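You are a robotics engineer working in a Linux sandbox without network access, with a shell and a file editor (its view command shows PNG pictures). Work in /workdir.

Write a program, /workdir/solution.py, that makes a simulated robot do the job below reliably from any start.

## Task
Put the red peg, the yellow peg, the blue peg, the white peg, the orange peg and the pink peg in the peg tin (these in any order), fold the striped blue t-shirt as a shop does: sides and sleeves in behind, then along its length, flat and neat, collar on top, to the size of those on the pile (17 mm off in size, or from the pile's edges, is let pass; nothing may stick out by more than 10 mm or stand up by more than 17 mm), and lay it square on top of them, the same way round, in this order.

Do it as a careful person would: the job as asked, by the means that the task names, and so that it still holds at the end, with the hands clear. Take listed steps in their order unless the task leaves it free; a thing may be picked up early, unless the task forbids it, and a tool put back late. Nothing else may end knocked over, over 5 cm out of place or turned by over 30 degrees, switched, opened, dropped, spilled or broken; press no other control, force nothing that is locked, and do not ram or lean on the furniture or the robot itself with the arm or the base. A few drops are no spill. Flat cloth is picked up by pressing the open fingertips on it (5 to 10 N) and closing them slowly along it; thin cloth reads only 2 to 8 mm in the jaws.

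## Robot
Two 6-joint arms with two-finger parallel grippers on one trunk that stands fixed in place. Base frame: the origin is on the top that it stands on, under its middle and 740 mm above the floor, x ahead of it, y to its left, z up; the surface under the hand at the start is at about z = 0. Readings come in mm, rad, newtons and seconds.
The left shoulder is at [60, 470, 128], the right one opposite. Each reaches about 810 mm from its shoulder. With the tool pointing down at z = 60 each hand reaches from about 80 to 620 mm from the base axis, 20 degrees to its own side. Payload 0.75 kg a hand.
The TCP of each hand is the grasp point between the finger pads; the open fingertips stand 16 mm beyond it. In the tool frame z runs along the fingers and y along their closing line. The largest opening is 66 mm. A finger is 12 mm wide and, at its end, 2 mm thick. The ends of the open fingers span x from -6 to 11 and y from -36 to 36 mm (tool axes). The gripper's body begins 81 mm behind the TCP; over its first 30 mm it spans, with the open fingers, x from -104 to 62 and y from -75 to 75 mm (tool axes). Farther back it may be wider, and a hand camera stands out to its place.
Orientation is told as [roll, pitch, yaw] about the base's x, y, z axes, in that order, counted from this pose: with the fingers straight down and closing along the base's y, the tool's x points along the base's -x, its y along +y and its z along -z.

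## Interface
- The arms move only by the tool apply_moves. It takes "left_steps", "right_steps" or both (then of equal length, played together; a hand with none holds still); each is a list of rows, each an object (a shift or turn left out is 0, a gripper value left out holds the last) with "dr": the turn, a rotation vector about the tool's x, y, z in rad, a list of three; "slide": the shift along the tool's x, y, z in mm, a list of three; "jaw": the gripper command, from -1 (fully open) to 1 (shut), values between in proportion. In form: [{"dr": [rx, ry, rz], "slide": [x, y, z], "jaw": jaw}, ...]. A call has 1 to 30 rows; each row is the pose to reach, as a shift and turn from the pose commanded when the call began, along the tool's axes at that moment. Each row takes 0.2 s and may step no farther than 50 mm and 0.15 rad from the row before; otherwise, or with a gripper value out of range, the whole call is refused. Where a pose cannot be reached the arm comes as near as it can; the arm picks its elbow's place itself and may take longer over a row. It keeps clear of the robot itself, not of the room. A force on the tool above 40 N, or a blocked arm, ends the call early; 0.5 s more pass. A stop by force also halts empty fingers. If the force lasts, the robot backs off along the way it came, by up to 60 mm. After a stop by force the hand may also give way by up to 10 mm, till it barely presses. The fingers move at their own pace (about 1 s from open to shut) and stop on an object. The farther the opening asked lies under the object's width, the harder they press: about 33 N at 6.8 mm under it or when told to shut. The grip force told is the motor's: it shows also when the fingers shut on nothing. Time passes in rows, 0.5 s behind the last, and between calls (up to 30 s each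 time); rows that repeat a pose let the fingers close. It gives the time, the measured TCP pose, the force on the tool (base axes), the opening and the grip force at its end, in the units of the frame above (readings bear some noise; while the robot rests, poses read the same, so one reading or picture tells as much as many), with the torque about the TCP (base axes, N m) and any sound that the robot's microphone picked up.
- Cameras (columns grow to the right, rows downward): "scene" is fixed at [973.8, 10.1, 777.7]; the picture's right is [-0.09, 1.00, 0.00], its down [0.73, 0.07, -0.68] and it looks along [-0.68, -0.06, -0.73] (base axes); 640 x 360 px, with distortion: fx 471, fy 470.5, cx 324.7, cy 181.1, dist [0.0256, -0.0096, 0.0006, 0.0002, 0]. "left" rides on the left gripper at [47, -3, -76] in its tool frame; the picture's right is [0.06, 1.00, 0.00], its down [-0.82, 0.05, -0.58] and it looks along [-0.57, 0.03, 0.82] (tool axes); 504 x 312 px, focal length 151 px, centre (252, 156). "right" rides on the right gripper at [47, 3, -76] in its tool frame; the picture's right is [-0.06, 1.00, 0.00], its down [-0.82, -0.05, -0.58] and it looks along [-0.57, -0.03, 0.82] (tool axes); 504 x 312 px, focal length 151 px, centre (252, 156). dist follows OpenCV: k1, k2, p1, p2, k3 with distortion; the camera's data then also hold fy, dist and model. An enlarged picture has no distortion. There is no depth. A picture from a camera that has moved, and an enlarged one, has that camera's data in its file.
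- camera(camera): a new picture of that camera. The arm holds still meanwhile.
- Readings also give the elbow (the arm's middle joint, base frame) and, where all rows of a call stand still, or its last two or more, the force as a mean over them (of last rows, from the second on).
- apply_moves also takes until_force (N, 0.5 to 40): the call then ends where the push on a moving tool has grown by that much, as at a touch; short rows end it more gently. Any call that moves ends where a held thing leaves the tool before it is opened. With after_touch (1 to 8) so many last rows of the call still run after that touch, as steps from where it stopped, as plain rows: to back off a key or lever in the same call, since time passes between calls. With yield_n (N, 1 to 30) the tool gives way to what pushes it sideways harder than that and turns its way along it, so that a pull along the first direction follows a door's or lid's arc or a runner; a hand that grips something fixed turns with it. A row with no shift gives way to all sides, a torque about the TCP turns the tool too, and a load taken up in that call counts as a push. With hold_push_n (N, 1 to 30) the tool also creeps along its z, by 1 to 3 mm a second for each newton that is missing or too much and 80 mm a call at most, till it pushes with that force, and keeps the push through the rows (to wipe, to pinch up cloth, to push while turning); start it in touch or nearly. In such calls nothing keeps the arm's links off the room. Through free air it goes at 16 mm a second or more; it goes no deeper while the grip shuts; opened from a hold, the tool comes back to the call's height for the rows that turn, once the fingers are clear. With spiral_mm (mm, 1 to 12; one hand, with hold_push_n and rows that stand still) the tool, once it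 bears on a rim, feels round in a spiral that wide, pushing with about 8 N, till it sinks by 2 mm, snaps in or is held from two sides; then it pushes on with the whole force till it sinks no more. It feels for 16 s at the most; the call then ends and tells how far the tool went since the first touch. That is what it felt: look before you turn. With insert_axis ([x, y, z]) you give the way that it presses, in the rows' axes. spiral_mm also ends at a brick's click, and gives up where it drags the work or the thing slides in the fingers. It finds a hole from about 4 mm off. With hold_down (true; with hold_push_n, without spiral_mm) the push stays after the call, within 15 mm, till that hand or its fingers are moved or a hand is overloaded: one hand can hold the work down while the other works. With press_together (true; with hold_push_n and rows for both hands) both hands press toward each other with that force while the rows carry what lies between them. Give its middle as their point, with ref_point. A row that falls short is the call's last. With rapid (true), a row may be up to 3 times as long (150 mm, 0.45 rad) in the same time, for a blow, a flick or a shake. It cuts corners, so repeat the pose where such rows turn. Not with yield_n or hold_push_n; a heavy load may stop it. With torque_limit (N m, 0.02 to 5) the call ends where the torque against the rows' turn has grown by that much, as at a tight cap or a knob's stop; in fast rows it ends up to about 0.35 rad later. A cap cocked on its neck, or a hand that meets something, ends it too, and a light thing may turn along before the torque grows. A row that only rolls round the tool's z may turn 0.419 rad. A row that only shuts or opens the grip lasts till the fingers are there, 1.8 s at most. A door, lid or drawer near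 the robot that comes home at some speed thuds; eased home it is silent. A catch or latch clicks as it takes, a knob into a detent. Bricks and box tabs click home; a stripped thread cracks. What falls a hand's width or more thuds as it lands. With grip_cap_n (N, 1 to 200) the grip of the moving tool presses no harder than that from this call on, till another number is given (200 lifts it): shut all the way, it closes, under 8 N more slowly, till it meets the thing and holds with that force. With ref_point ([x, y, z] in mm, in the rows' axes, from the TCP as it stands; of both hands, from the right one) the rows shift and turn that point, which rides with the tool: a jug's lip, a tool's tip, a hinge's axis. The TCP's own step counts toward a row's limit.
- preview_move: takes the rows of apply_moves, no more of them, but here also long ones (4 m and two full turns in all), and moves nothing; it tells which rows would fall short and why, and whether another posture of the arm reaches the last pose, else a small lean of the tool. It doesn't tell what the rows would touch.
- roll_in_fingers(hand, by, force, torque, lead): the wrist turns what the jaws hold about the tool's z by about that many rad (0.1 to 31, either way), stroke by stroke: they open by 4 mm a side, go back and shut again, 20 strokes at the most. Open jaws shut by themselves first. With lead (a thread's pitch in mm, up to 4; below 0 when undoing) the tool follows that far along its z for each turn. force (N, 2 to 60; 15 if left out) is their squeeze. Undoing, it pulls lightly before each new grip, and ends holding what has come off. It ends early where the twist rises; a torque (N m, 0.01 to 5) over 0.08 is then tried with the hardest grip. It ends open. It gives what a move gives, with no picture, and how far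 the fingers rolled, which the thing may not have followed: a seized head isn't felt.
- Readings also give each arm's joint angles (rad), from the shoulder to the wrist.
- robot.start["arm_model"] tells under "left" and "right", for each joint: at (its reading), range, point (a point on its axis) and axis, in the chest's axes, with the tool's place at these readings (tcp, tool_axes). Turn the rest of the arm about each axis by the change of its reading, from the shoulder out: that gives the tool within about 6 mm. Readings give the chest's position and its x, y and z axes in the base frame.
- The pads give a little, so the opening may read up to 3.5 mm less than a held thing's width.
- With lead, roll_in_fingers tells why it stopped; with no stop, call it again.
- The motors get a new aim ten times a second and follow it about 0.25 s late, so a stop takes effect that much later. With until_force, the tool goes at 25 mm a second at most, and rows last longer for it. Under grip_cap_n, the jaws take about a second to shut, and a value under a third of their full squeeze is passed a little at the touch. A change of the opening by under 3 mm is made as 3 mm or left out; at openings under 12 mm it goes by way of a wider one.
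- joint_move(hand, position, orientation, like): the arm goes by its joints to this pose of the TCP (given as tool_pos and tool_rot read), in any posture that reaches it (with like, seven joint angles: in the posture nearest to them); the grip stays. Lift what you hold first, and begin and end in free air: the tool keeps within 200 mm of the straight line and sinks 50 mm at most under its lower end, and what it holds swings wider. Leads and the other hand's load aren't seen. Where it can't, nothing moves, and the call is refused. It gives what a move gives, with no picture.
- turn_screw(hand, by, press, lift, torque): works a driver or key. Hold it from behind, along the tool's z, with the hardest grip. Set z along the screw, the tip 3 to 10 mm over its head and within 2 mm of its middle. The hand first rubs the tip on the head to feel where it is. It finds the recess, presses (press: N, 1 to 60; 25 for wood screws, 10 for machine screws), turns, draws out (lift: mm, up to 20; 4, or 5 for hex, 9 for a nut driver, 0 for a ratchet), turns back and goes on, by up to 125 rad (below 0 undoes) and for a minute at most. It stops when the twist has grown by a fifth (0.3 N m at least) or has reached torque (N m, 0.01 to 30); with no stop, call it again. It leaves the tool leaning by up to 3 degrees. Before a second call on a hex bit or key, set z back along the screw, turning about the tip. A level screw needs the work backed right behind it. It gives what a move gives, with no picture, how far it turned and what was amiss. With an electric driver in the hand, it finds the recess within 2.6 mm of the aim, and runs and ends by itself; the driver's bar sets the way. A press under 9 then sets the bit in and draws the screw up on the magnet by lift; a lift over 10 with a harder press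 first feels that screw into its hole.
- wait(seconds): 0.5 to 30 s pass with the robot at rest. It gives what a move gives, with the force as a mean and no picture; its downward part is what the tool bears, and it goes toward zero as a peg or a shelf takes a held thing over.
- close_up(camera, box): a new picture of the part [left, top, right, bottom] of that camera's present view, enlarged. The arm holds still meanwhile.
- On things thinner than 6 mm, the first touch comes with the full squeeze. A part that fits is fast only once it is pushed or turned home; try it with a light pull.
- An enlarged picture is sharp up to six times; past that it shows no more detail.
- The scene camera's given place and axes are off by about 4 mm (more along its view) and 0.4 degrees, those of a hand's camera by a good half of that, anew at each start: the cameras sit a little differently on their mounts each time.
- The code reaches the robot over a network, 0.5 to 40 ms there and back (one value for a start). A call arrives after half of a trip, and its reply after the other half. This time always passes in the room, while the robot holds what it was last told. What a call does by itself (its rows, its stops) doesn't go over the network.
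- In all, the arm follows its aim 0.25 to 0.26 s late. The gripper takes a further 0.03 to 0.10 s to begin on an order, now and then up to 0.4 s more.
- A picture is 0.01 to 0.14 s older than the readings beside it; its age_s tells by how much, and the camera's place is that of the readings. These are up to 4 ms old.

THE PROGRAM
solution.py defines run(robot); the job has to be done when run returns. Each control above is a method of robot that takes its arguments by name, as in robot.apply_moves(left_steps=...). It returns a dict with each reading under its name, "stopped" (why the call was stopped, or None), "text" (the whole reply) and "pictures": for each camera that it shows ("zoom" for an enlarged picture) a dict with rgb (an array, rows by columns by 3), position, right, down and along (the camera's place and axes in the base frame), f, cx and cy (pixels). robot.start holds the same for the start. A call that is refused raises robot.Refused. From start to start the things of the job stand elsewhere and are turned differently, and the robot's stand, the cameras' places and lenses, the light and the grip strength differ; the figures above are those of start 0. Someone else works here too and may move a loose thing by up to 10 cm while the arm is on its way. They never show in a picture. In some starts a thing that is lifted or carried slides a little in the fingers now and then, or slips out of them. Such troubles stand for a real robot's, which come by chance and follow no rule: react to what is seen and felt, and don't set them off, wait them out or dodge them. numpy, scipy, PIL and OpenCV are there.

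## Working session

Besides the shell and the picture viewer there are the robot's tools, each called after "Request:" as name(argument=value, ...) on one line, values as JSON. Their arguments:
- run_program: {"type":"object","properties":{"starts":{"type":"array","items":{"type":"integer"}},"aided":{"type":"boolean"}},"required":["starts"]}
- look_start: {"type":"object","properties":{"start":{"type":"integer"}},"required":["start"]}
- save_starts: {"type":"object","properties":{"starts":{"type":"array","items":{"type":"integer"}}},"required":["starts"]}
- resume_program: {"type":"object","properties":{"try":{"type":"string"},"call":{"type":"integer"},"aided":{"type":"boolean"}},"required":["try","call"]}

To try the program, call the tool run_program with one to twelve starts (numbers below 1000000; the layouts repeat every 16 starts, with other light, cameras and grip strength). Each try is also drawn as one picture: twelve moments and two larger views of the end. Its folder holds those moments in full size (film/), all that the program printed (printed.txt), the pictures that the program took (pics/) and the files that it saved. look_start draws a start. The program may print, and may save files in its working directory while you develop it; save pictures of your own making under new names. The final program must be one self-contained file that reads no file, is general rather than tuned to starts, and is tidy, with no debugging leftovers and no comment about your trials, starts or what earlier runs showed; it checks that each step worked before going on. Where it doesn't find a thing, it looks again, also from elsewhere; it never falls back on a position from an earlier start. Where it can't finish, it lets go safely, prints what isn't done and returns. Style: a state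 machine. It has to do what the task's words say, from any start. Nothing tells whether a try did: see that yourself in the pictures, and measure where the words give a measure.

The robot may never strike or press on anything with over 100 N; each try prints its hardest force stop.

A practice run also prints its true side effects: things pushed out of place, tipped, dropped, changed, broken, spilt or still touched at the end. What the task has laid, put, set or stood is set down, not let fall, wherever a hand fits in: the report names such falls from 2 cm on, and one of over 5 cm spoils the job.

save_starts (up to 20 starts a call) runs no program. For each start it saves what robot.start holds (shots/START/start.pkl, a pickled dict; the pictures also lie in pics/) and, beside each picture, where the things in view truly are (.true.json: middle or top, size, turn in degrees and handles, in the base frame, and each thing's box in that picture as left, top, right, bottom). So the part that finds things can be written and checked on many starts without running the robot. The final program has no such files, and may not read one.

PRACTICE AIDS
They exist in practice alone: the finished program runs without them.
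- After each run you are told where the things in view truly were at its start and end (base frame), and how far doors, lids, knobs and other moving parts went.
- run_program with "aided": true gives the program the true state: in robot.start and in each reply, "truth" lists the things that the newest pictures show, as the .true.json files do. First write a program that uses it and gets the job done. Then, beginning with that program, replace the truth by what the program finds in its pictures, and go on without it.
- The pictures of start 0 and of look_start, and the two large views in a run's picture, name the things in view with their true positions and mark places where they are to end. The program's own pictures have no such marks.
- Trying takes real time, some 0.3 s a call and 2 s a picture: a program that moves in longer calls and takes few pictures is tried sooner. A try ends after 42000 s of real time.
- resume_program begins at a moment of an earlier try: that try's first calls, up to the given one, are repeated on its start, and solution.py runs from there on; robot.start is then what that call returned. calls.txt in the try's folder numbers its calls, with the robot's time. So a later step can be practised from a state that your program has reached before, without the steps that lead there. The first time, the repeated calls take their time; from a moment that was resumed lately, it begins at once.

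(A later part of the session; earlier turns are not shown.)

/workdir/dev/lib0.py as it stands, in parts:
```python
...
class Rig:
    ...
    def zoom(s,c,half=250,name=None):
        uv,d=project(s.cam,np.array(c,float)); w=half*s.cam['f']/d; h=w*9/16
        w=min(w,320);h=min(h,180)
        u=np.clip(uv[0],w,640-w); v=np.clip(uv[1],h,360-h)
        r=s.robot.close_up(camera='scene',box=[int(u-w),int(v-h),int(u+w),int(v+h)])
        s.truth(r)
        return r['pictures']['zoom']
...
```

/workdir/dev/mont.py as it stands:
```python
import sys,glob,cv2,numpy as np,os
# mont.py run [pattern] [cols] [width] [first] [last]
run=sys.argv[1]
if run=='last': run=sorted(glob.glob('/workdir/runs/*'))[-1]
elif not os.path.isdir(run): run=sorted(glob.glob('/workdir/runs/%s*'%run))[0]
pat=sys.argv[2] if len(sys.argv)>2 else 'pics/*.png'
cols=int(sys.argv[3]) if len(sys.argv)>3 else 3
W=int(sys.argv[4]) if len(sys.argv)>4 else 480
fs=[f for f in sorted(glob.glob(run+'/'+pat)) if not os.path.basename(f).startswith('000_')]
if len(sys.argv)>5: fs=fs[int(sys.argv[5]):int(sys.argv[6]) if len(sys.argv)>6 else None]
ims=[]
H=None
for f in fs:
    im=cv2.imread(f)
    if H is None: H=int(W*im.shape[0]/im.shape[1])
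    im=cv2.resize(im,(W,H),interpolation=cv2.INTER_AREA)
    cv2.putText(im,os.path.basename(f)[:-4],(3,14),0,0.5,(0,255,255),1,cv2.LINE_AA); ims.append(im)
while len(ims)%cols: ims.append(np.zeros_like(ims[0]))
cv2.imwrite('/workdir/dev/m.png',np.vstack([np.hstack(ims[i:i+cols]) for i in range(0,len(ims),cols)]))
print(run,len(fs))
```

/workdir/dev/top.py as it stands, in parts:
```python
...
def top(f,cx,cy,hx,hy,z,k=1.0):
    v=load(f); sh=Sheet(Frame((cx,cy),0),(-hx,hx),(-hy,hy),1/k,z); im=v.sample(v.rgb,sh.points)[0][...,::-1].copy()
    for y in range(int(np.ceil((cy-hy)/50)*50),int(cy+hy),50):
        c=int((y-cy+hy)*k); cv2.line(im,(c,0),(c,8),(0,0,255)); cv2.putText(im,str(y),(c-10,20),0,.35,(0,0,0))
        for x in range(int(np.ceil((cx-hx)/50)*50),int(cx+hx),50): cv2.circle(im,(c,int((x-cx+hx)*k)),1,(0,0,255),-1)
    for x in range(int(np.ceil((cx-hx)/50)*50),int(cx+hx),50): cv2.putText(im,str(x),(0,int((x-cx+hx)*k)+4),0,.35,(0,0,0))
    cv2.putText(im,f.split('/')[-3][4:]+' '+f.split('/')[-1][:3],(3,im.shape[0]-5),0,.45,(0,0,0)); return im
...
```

```bash
cd /workdir; for s in 12 28 60 44 76; do echo == $s; cut -c1-150 runs/010_start$s/log.txt | grep -E '^(shut|  T|  P|keep|pk|drag|on)' | cut -c1-130 | tail -n +3 | head -16; done; python3 dev/mont.py 010_start12 'pics/*zoom.png' 3 480; cp dev/m.png dev/m0.png;  python3 dev/mont.py 010_start28 'pics/*zoom.png' 3 480 4
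```

```text
== 12
  T  top 22.0 open 0.56 own [[584, -40, 2], [578, 34, 1], [240, -28, 1], [241, 71, 7]] neck [153.0, 12.0, 2.0] 
keep b t 29.5
shut t=38.0 rt=806 r p=[346.6 -33.8   7.3] e=[-2.3  1.4  1.3] er=[0.4 0.2 0. ] F=[-0.6 -0.4 11.9] w=7.5
shut t=38.0 rt=806 l p=[346.3  90.8   8. ] e=[-1.2 -2.   2. ] er=[-0.6  0.1 -0.2] F=[ 1.5 -0.2 12.5] w=5.2
  T  top 24.0 open 0.5 own [[563, -37, 2], [560, 39, 1], [257, -25, 1], [261, 73, 6]] neck [172.0, 18.0, 2.0] 
  T  top 249.0 open 0.11 own [[233, -67, 11], [245, 68, 13], [270, 5, 117], [244, 30, 107]] neck [212.0, 21.0, 58.0] 
  T  top 130.0 open 0.19 own [[259, -89, 12], [266, 68, 10], [370, 2, 6], [350, 30, 5]] neck [277.0, 17.0, 8.0] 
  T  top 41.0 open 0.29 own [[288, -81, 14], [292, 69, 13], [394, 0, 5], [380, 31, 14]] neck [318.0, 18.0, 6.0] 
  T  top 39.0 open 0.31 own [[288, -82, 14], [292, 69, 12], [394, 0, 5], [381, 31, 15]] neck [321.0, 18.0, 6.0] 
keep c t 52.9
pk [393.2  29.2   0. ]
  T  top 38.0 open 0.31 own [[288, -82, 14], [292, 69, 13], [394, 1, 5], [381, 31, 14]] neck [321.0, 18.0, 6.0] 
shut t=60.3 rt=1335 l p=[385.3  95.3   3.5] e=[ 0.8  5.  -3.3] er=[0.2 0.9 0.5] F=[-1.   1.9  8.5] w=6.2
  T  top 38.0 open 0.3 own [[284, -66, 13], [301, 82, 12], [393, 9, 5], [383, 40, 15]] neck [322.0, 31.0, 6.0] 
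  T  top 64.0 open 0.31 own [[326, 212, 13], [316, 363, 10], [417, 311, 5], [399, 341, 14]] neck [344.0, 326.0, 8.0] 
  T  top 114.0 open 0.25 own [[300, 295, 13], [321, 438, 33], [397, 391, 23], [383, 410, 50]] neck [327.0, 402.0, 43.0] 
== 28
  T  top 22.0 open 0.54 own [[584, -39, 2], [582, 32, 1], [241, -29, 1], [241, 71, 11]] neck [155.0, 14.0, 2.0] 
keep b t 28.9
shut t=37.5 rt=839 r p=[347.6 -33.1   8. ] e=[-1.2  2.1  2. ] er=[ 0.5  0.3 -0.3] F=[ 0.9  1.3 11.8] w=6.3
shut t=37.5 rt=839 l p=[346.5  90.9   7.8] e=[-1.  -1.8  1.8] er=[-0.4  0.1  0.3] F=[-3.4  3.  11.4] w=5.9
  T  top 28.0 open 0.48 own [[564, -37, 2], [561, 35, 1], [260, -28, 1], [261, 71, 11]] neck [178.0, 15.0, 2.0] 
  T  top 253.0 open 0.12 own [[251, -47, 16], [249, 53, 15], [270, 0, 119], [239, 46, 122]] neck [214.0, 13.0, 62.0] 
  T  top 132.0 open 0.18 own [[268, -55, 5], [272, 58, 8], [369, -2, 5], [358, 40, 13]] neck [278.0, 8.0, 7.0] 
  T  top 43.0 open 0.28 own [[300, -58, 10], [293, 51, 12], [393, -5, 5], [383, 38, 12]] neck [321.0, 5.0, 7.0] 
  T  top 38.0 open 0.3 own [[300, -59, 9], [293, 51, 11], [393, -5, 5], [382, 38, 12]] neck [320.0, 4.0, 6.0] 
keep c t 50.6
pk [393.2  29.2   0. ]
  T  top 39.0 open 0.3 own [[300, -59, 9], [293, 52, 11], [393, -5, 5], [382, 39, 12]] neck [320.0, 5.0, 6.0] 
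shut t=58.4 rt=1316 l p=[384.2  93.6   3.9] e=[-0.3  3.3 -2.9] er=[0.1 0.6 0.6] F=[ 1.3 -0.1  7.9] w=7.6
  T  top 38.0 open 0.28 own [[295, -40, 9], [298, 67, 10], [391, 7, 5], [383, 49, 13]] neck [320.0, 21.0, 6.0] 
  T  top 61.0 open 0.29 own [[320, 253, 10], [312, 361, 9], [408, 316, 5], [398, 356, 18]] neck [339.0, 323.0, 8.0] 
  T  top 165.0 open 0.2 own [[294, 370, 17], [325, 431, 86], [385, 401, 72], [384, 407, 111]] neck [325.0, 396.0, 90.0] 
== 60
  T  top 28.0 open 0.59 own [[583, -36, 2], [577, 61, 2], [234, 11, 1], [240, 72, 6]] neck [152.0, 12.0, 2.0] 
keep b t 28.5
shut t=37.2 rt=821 r p=[346.9 -34.    7.5] e=[-1.9  1.2  1.5] er=[0.5 0.1 0.1] F=[-0.6  0.6 11.8] w=8.4
shut t=37.2 rt=821 l p=[345.8  90.4   8.2] e=[-1.7 -2.3  2.2] er=[-0.5  0.2  0.3] F=[ 0.2 -0.5 10.7] w=6.9
  T  top 32.0 open 0.51 own [[554, -41, 2], [552, 66, 2], [255, 10, 1], [263, 70, 5]] neck [180.0, 11.0, 2.0] 
  T  top 256.0 open 0.15 own [[259, -63, 25], [264, 86, 26], [250, 73, 102], [254, 31, 121]] neck [210.0, -2.0, 66.0] 
  T  top 136.0 open 0.21 own [[282, -58, 2], [294, 105, 14], [350, 68, 10], [382, 23, 5]] neck [271.0, -2.0, 2.0] 
  T  top 47.0 open 0.29 own [[312, -59, 10], [319, 104, 12], [384, 74, 9], [408, 26, 6]] neck [321.0, -2.0, 5.0] 
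  T  top 44.0 open 0.32 own [[312, -59, 9], [319, 104, 12], [383, 74, 9], [407, 26, 5]] neck [321.0, -2.0, 5.0] 
keep c t 51.5
pk [393.2  29.2   0. ]
  T  top 41.0 open 0.32 own [[312, -59, 9], [319, 104, 12], [383, 74, 6], [407, 26, 5]] neck [321.0, -2.0, 5.0] 
shut t=58.3 rt=1329 l p=[381.9 116.6   3.4] e=[-2.4 -1.4  1. ] er=[-0.6  0.2 -0. ] F=[-2.5  2.1 12.6] w=7.8
  T  top 50.0 open 0.3 own [[303, -31, 8], [330, 126, 22], [384, 98, 3], [403, 47, 6]] neck [318.0, 27.0, 5.0] 
  T  top 69.0 open 0.3 own [[323, 245, 10], [337, 400, 29], [400, 384, 28], [417, 327, 11]] neck [340.0, 316.0, 7.0] 
  T  top 165.0 open 0.21 own [[300, 341, 19], [335, 439, 120], [391, 421, 141], [398, 397, 69]] neck [326.0, 398.0, 79.0] 
== 44
  T  top 30.0 open 0.56 own [[581, -36, 2], [581, 49, 2], [250, -17, 1], [236, 70, 11]] neck [153.0, 15.0, 2.0] 
keep b t 28.3
shut t=36.7 rt=791 r p=[346.7 -33.7   7.3] e=[-2.2  1.5  1.3] er=[0.4 0.2 0.1] F=[ 1.7  0.4 11.5] w=7.8
shut t=36.7 rt=791 l p=[348.6  90.7   7.6] e=[ 1.1 -2.   1.6] er=[-0.5 -0.1  0.4] F=[ 1.1 -1.4 10.8] w=7.4
  T  top 35.0 open 0.47 own [[553, -37, 2], [553, 49, 2], [271, -17, 1], [263, 71, 10]] neck [185.0, 20.0, 2.0] 
  T  top 255.0 open 0.13 own [[265, -64, 21], [271, 71, 24], [276, 11, 125], [247, 33, 120]] neck [217.0, 7.0, 66.0] 
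  T  top 137.0 open 0.19 own [[270, -63, 11], [287, 81, 5], [373, 12, 6], [352, 29, 10]] neck [272.0, 10.0, 2.0] 
  T  top 47.0 open 0.27 own [[302, -68, 15], [307, 80, 8], [392, 14, 6], [384, 35, 12]] neck [324.0, 2.0, 7.0] 
  T  top 44.0 open 0.3 own [[303, -68, 14], [307, 80, 7], [392, 14, 6], [384, 35, 12]] neck [325.0, 1.0, 7.0] 
keep c t 51.4
pk [393.2  29.2   0. ]
  T  top 37.0 open 0.3 own [[303, -69, 14], [308, 80, 8], [392, 14, 6], [384, 35, 11]] neck [325.0, 0.0, 7.0] 
== 76
  T  top 8.0 open 1.0 own [[565, -67, 2], [566, 266, 2], [219, 352, 3], [219, -152, 3]] neck [131.0, 100.0, 2.0] 
on t=7.3 rt=29 l p=[349.  547.6  33.7] e=[-5.  -2.4 -8.3] er=[-0.4  1.2 -0.6] F=[0.3 0.8 5.7] w=65.9
  T  top 8.0 open 1.0 own [[565, -67, 2], [566, 266, 2], [219, 352, 3], [219, -152, 3]] neck [131.0, 100.0, 2.0] 
drag t=9.5 rt=45 l p=[371.9 476.5  35.2] e=[-4.1  3.4 -6.8] er=[0.4 1.2 0.5] F=[-7.8  2.7  2.7] w=65.7
  P  folded cream t-shirt [376.0, 470.0, 29.0] 106.0
  P  folded red t-shirt [367.0, 458.0, 10.0] 103.0
  T  top 8.0 open 1.0 own [[565, -67, 2], [566, 266, 2], [219, 352, 3], [219, -152, 3]] neck [131.0, 100.0, 2.0] 
  P  folded cream t-shirt [376.0, 469.0, 31.0] 106.0
  P  folded red t-shirt [367.0, 458.0, 10.0] 103.0
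  T  top 8.0 open 1.0 own [[565, -67, 2], [566, 266, 2], [219, 352, 3], [219, -152, 3]] neck [131.0, 100.0, 2.0] 
/workdir/runs/010_start12 13
/workdir/runs/010_start28 9
```

View /workdir/dev/m0.png

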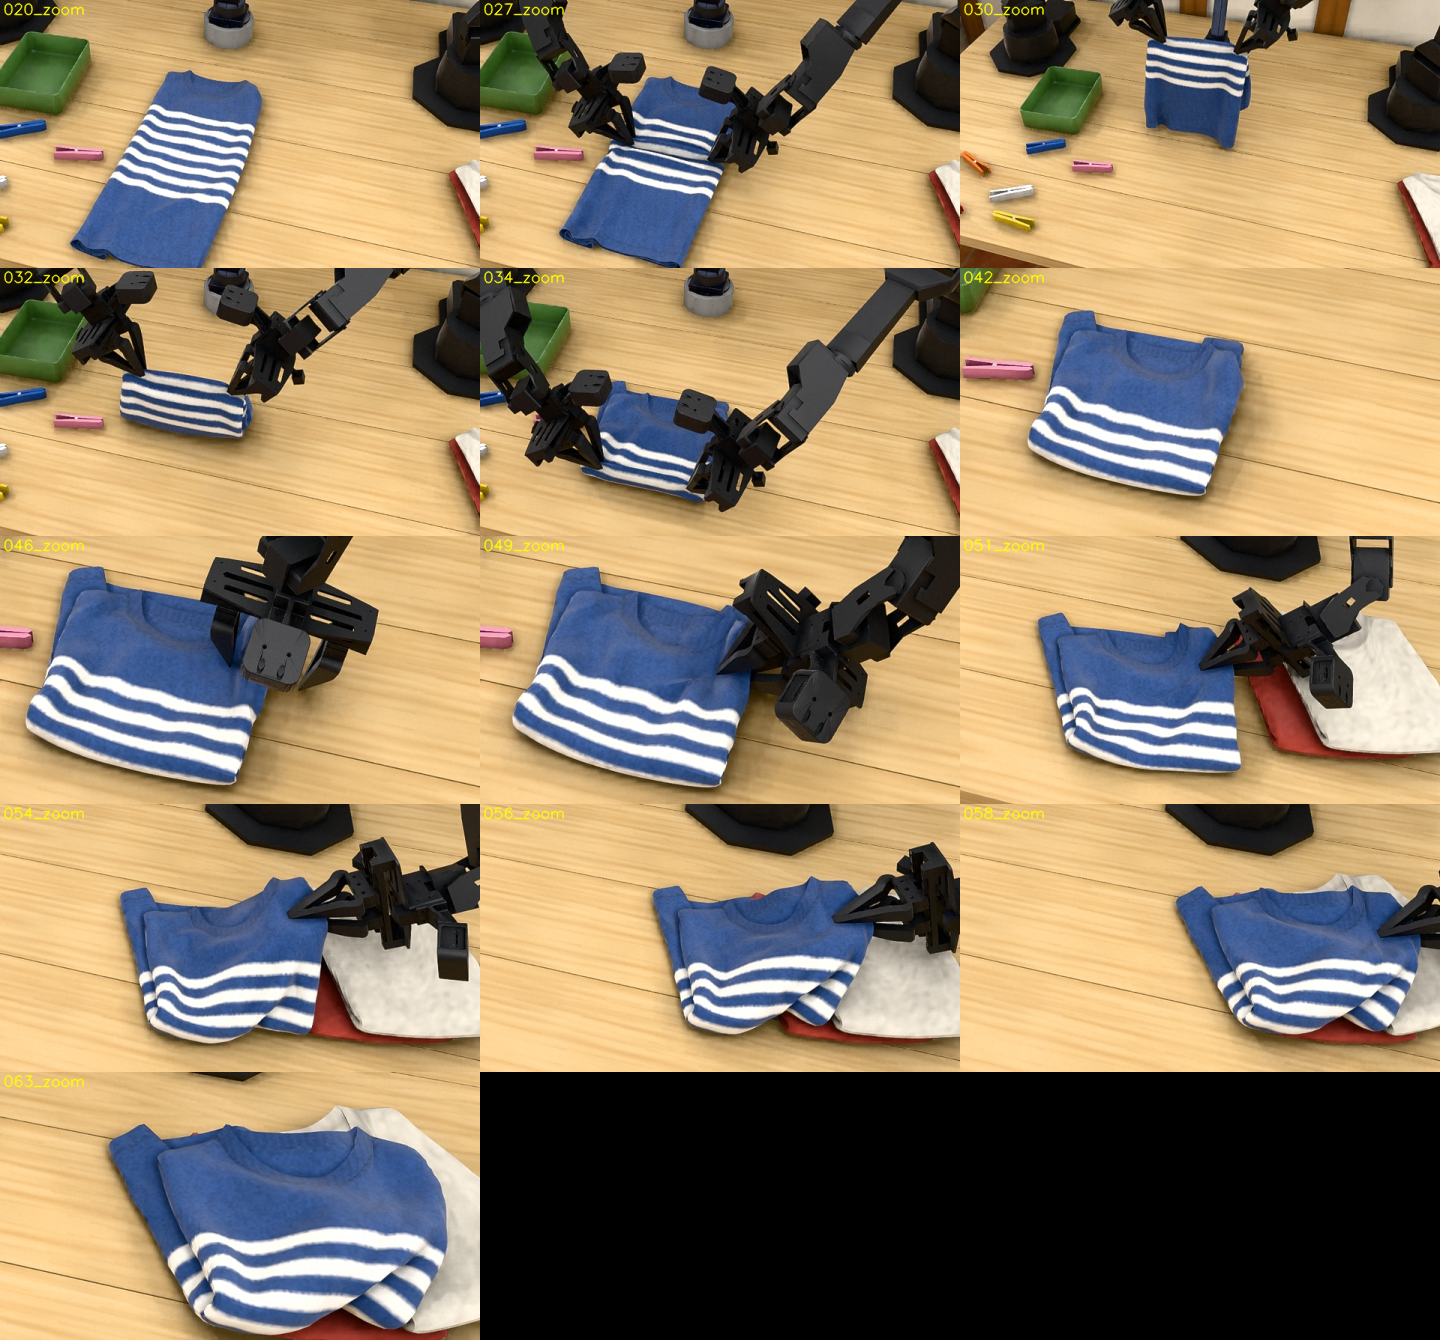

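View /workdir/dev/m.png

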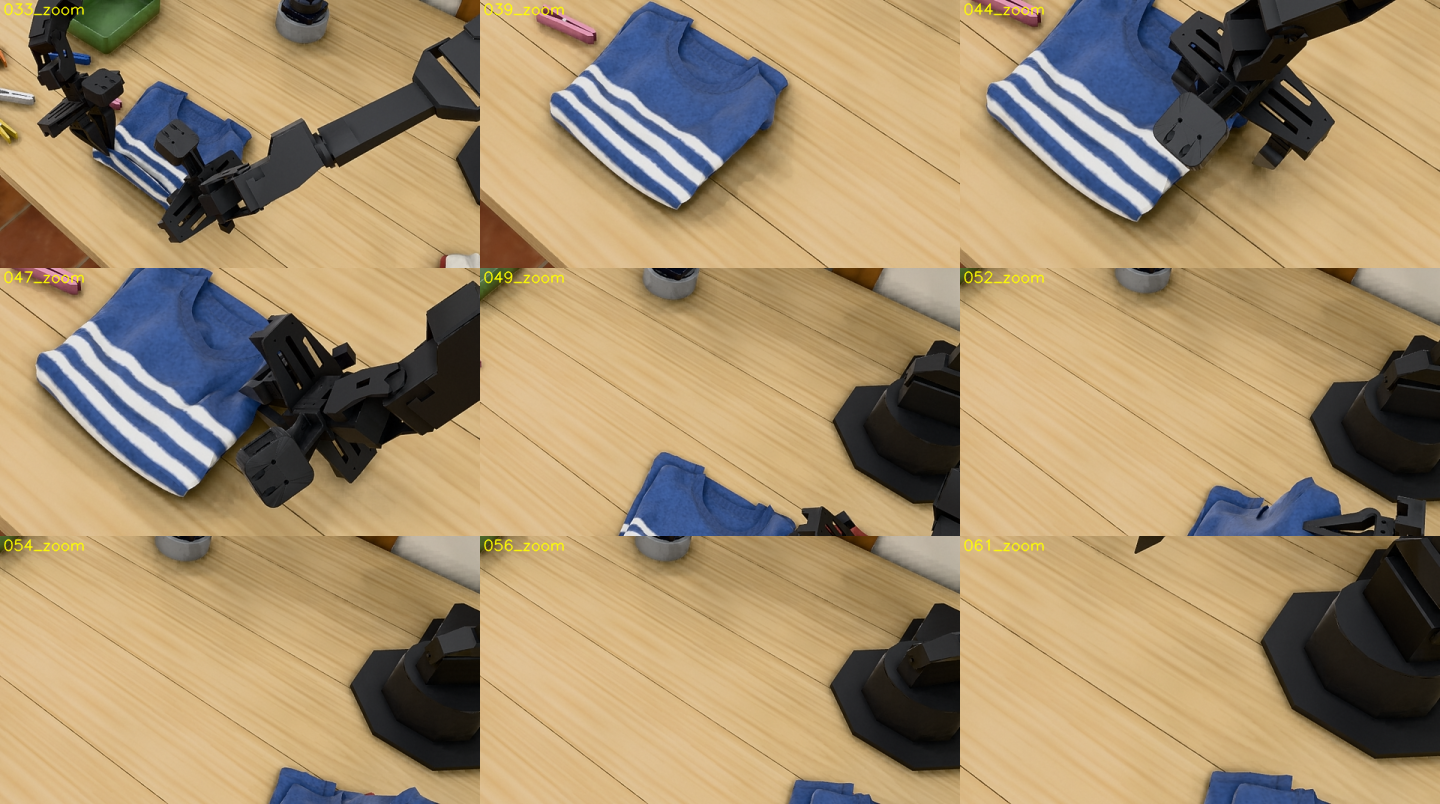

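```bash
cd /workdir; grep -o 'rt=[0-9]*' runs/010_start12/log.txt | tr '\n' ' '; echo; ls runs/010_start76/pics/*.png runs/010_start76/film | tr '\n' ' '; python3 - <<'EOF'
import sys; sys.path.insert(0,'/workdir/dev')
import cv2,glob,numpy as np
from top import *
a=cv2.imread(sorted(glob.glob('/workdir/runs/010_start76/pics/*zoom.png'))[0])
b=top(sorted(glob.glob('/workdir/runs/010_start12/pics/*zoom.png'))[5],410,20,150,130,20,1.6)
c=top(sorted(glob.glob('/workdir/runs/010_start28/pics/*zoom.png'))[5],410,20,150,130,20,1.6)
d=top(sorted(glob.glob('/workdir/runs/010_start60/pics/*zoom.png'))[5],410,20,150,130,20,1.6)
cv2.imwrite('/workdir/dev/m0.png',np.hstack([b,c,d]))
EOF
```

```text
rt=39 rt=39 rt=98 rt=98 rt=175 rt=175 rt=558 rt=558 rt=710 rt=710 rt=746 rt=746 rt=806 rt=806 rt=902 rt=902 rt=1077 rt=1077 rt=1227 rt=1335 rt=1458 rt=1566 rt=1606 rt=1659 
runs/010_start76/pics/000_left.png runs/010_start76/pics/000_right.png runs/010_start76/pics/000_scene.png runs/010_start76/pics/003_scene.png runs/010_start76/pics/007_zoom.png runs/010_start76/pics/010_scene.png runs/010_start76/pics/012_scene.png  runs/010_start76/film: 00_0s.png 01_0s.png 02_4s.png 03_4s.png 04_10s.png 05_10s.png 06_10s.png 07_10s.png 08_11s.png 09_11s.png 10_11s.png 11_11s.png 
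```

View /workdir/dev/m0.png

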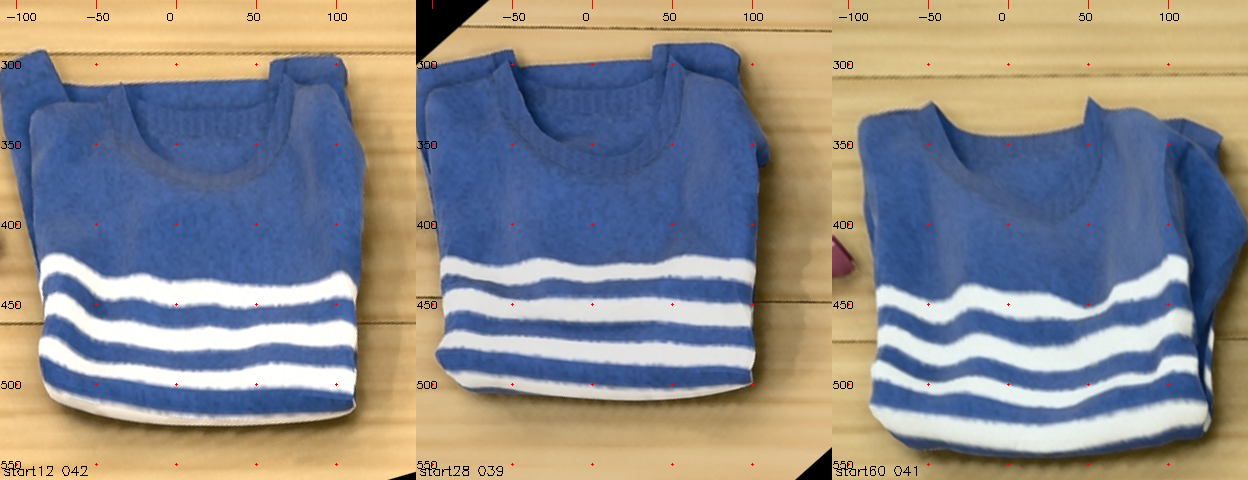

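View /workdir/runs/010_start76/film.png

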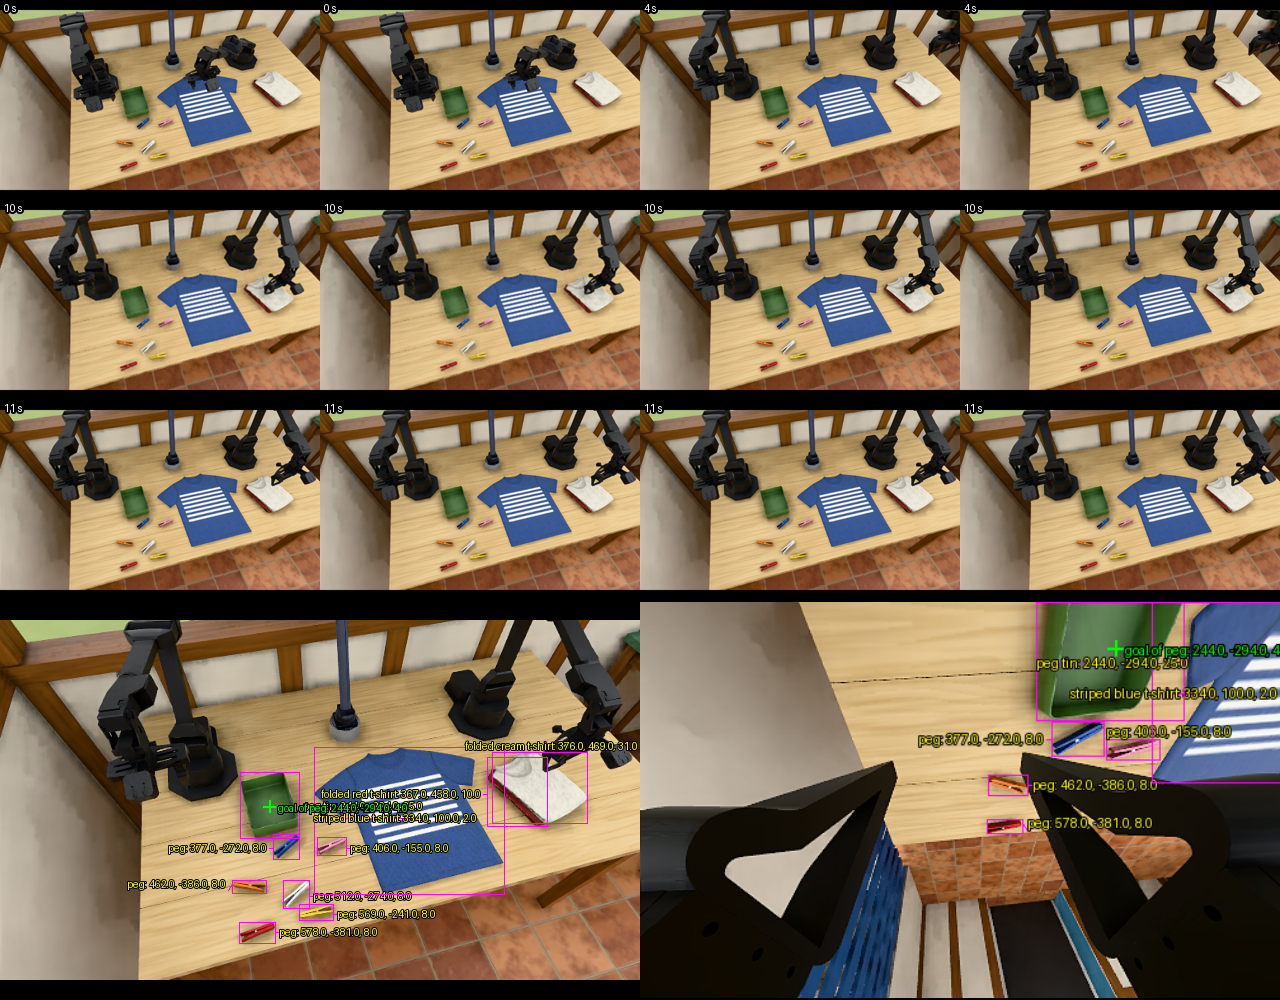

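```bash
cd /workdir; python3 - <<'EOF'
import sys; sys.path.insert(0,'/workdir/dev')
import cv2,glob,numpy as np
from top import *
a=cv2.imread('/workdir/runs/010_start76/pics/007_zoom.png')
b=top('/workdir/runs/010_start76/pics/012_scene.png',376,469,160,160,42,1.5)
fs=sorted(glob.glob('/workdir/runs/010_start*/pics/*zoom.png'))
ims=[cv2.resize(a,None,fx=480/a.shape[0],fy=480/a.shape[0]),b]
cv2.imwrite('/workdir/dev/m0.png',np.hstack(ims))
EOF
cd dev; python3 top.py 360 40 260 150 8 1.1 010_start12:0 010_start28:0 010_start44:0 010_start60:0
```

```text
(no output)
```

View /workdir/dev/m0.png

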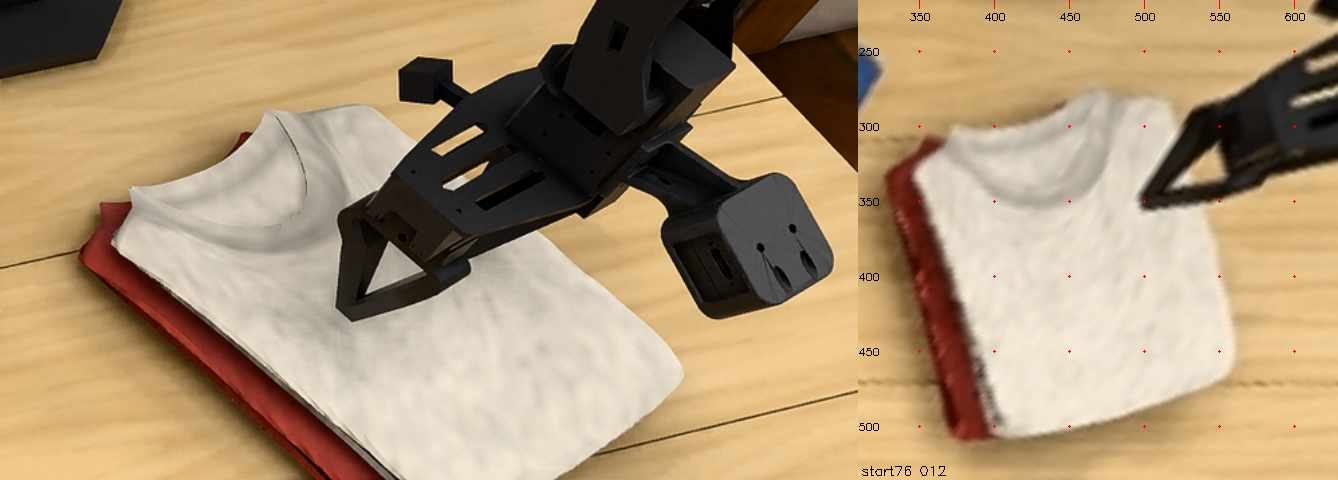

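View /workdir/dev/m.png

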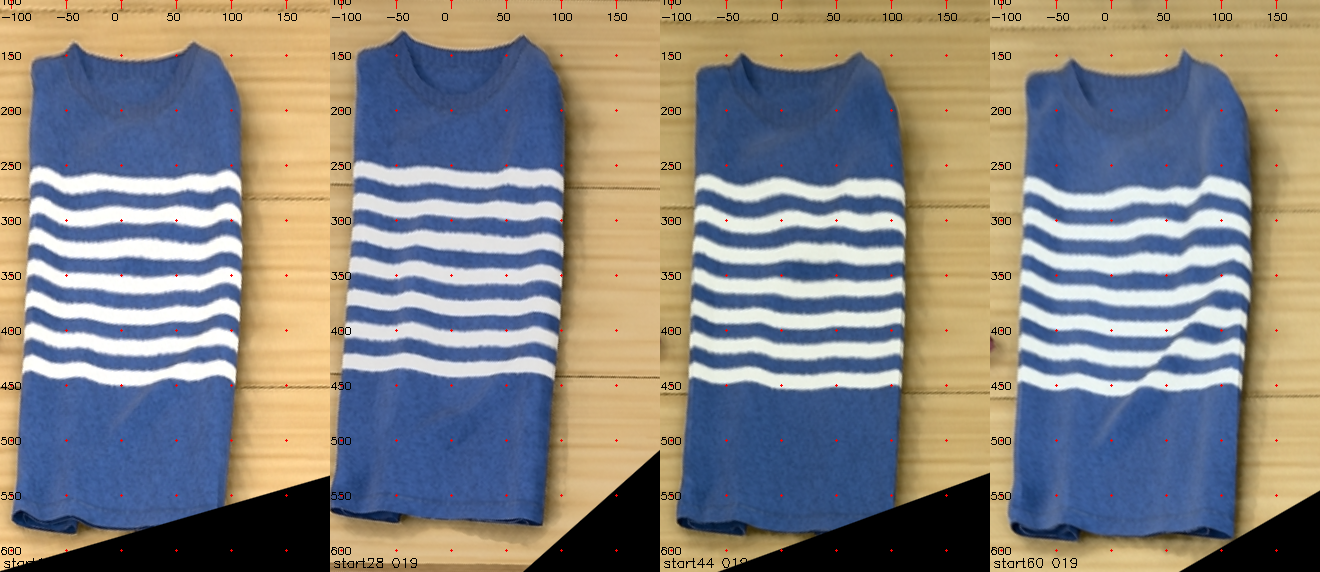

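```bash
cd /workdir; python3 - <<'EOF'
import cv2,glob,numpy as np
rows=[]
for s in (12,28,44,60):
    fs=sorted(glob.glob(f'/workdir/runs/010_start{s}/pics/*zoom.png'))
    r=[]
    for i in (2,3,4):
        im=cv2.imread(fs[i]); h,w=im.shape[:2]
        b=im[...,0].astype(int)-im[...,2]>35; b=cv2.morphologyEx(b.astype(np.uint8),cv2.MORPH_OPEN,np.ones((9,9)))
        n,l,st,c=cv2.connectedComponentsWithStats(cv2.dilate(b,np.ones((31,31)))); k=1+np.argmax(st[1:,4]); cx,cy=c[k]; r_=int(h*.27)
        M=np.float32([[170/r_,0,220-cx*170/r_],[0,170/r_,160-cy*170/r_]]); r.append(cv2.warpAffine(im,M,(440,320)))
    rows.append(np.hstack(r))
cv2.imwrite('/workdir/dev/m.png',np.vstack(rows)); print(im.shape)
EOF
```

```text
(358, 640, 3)
```

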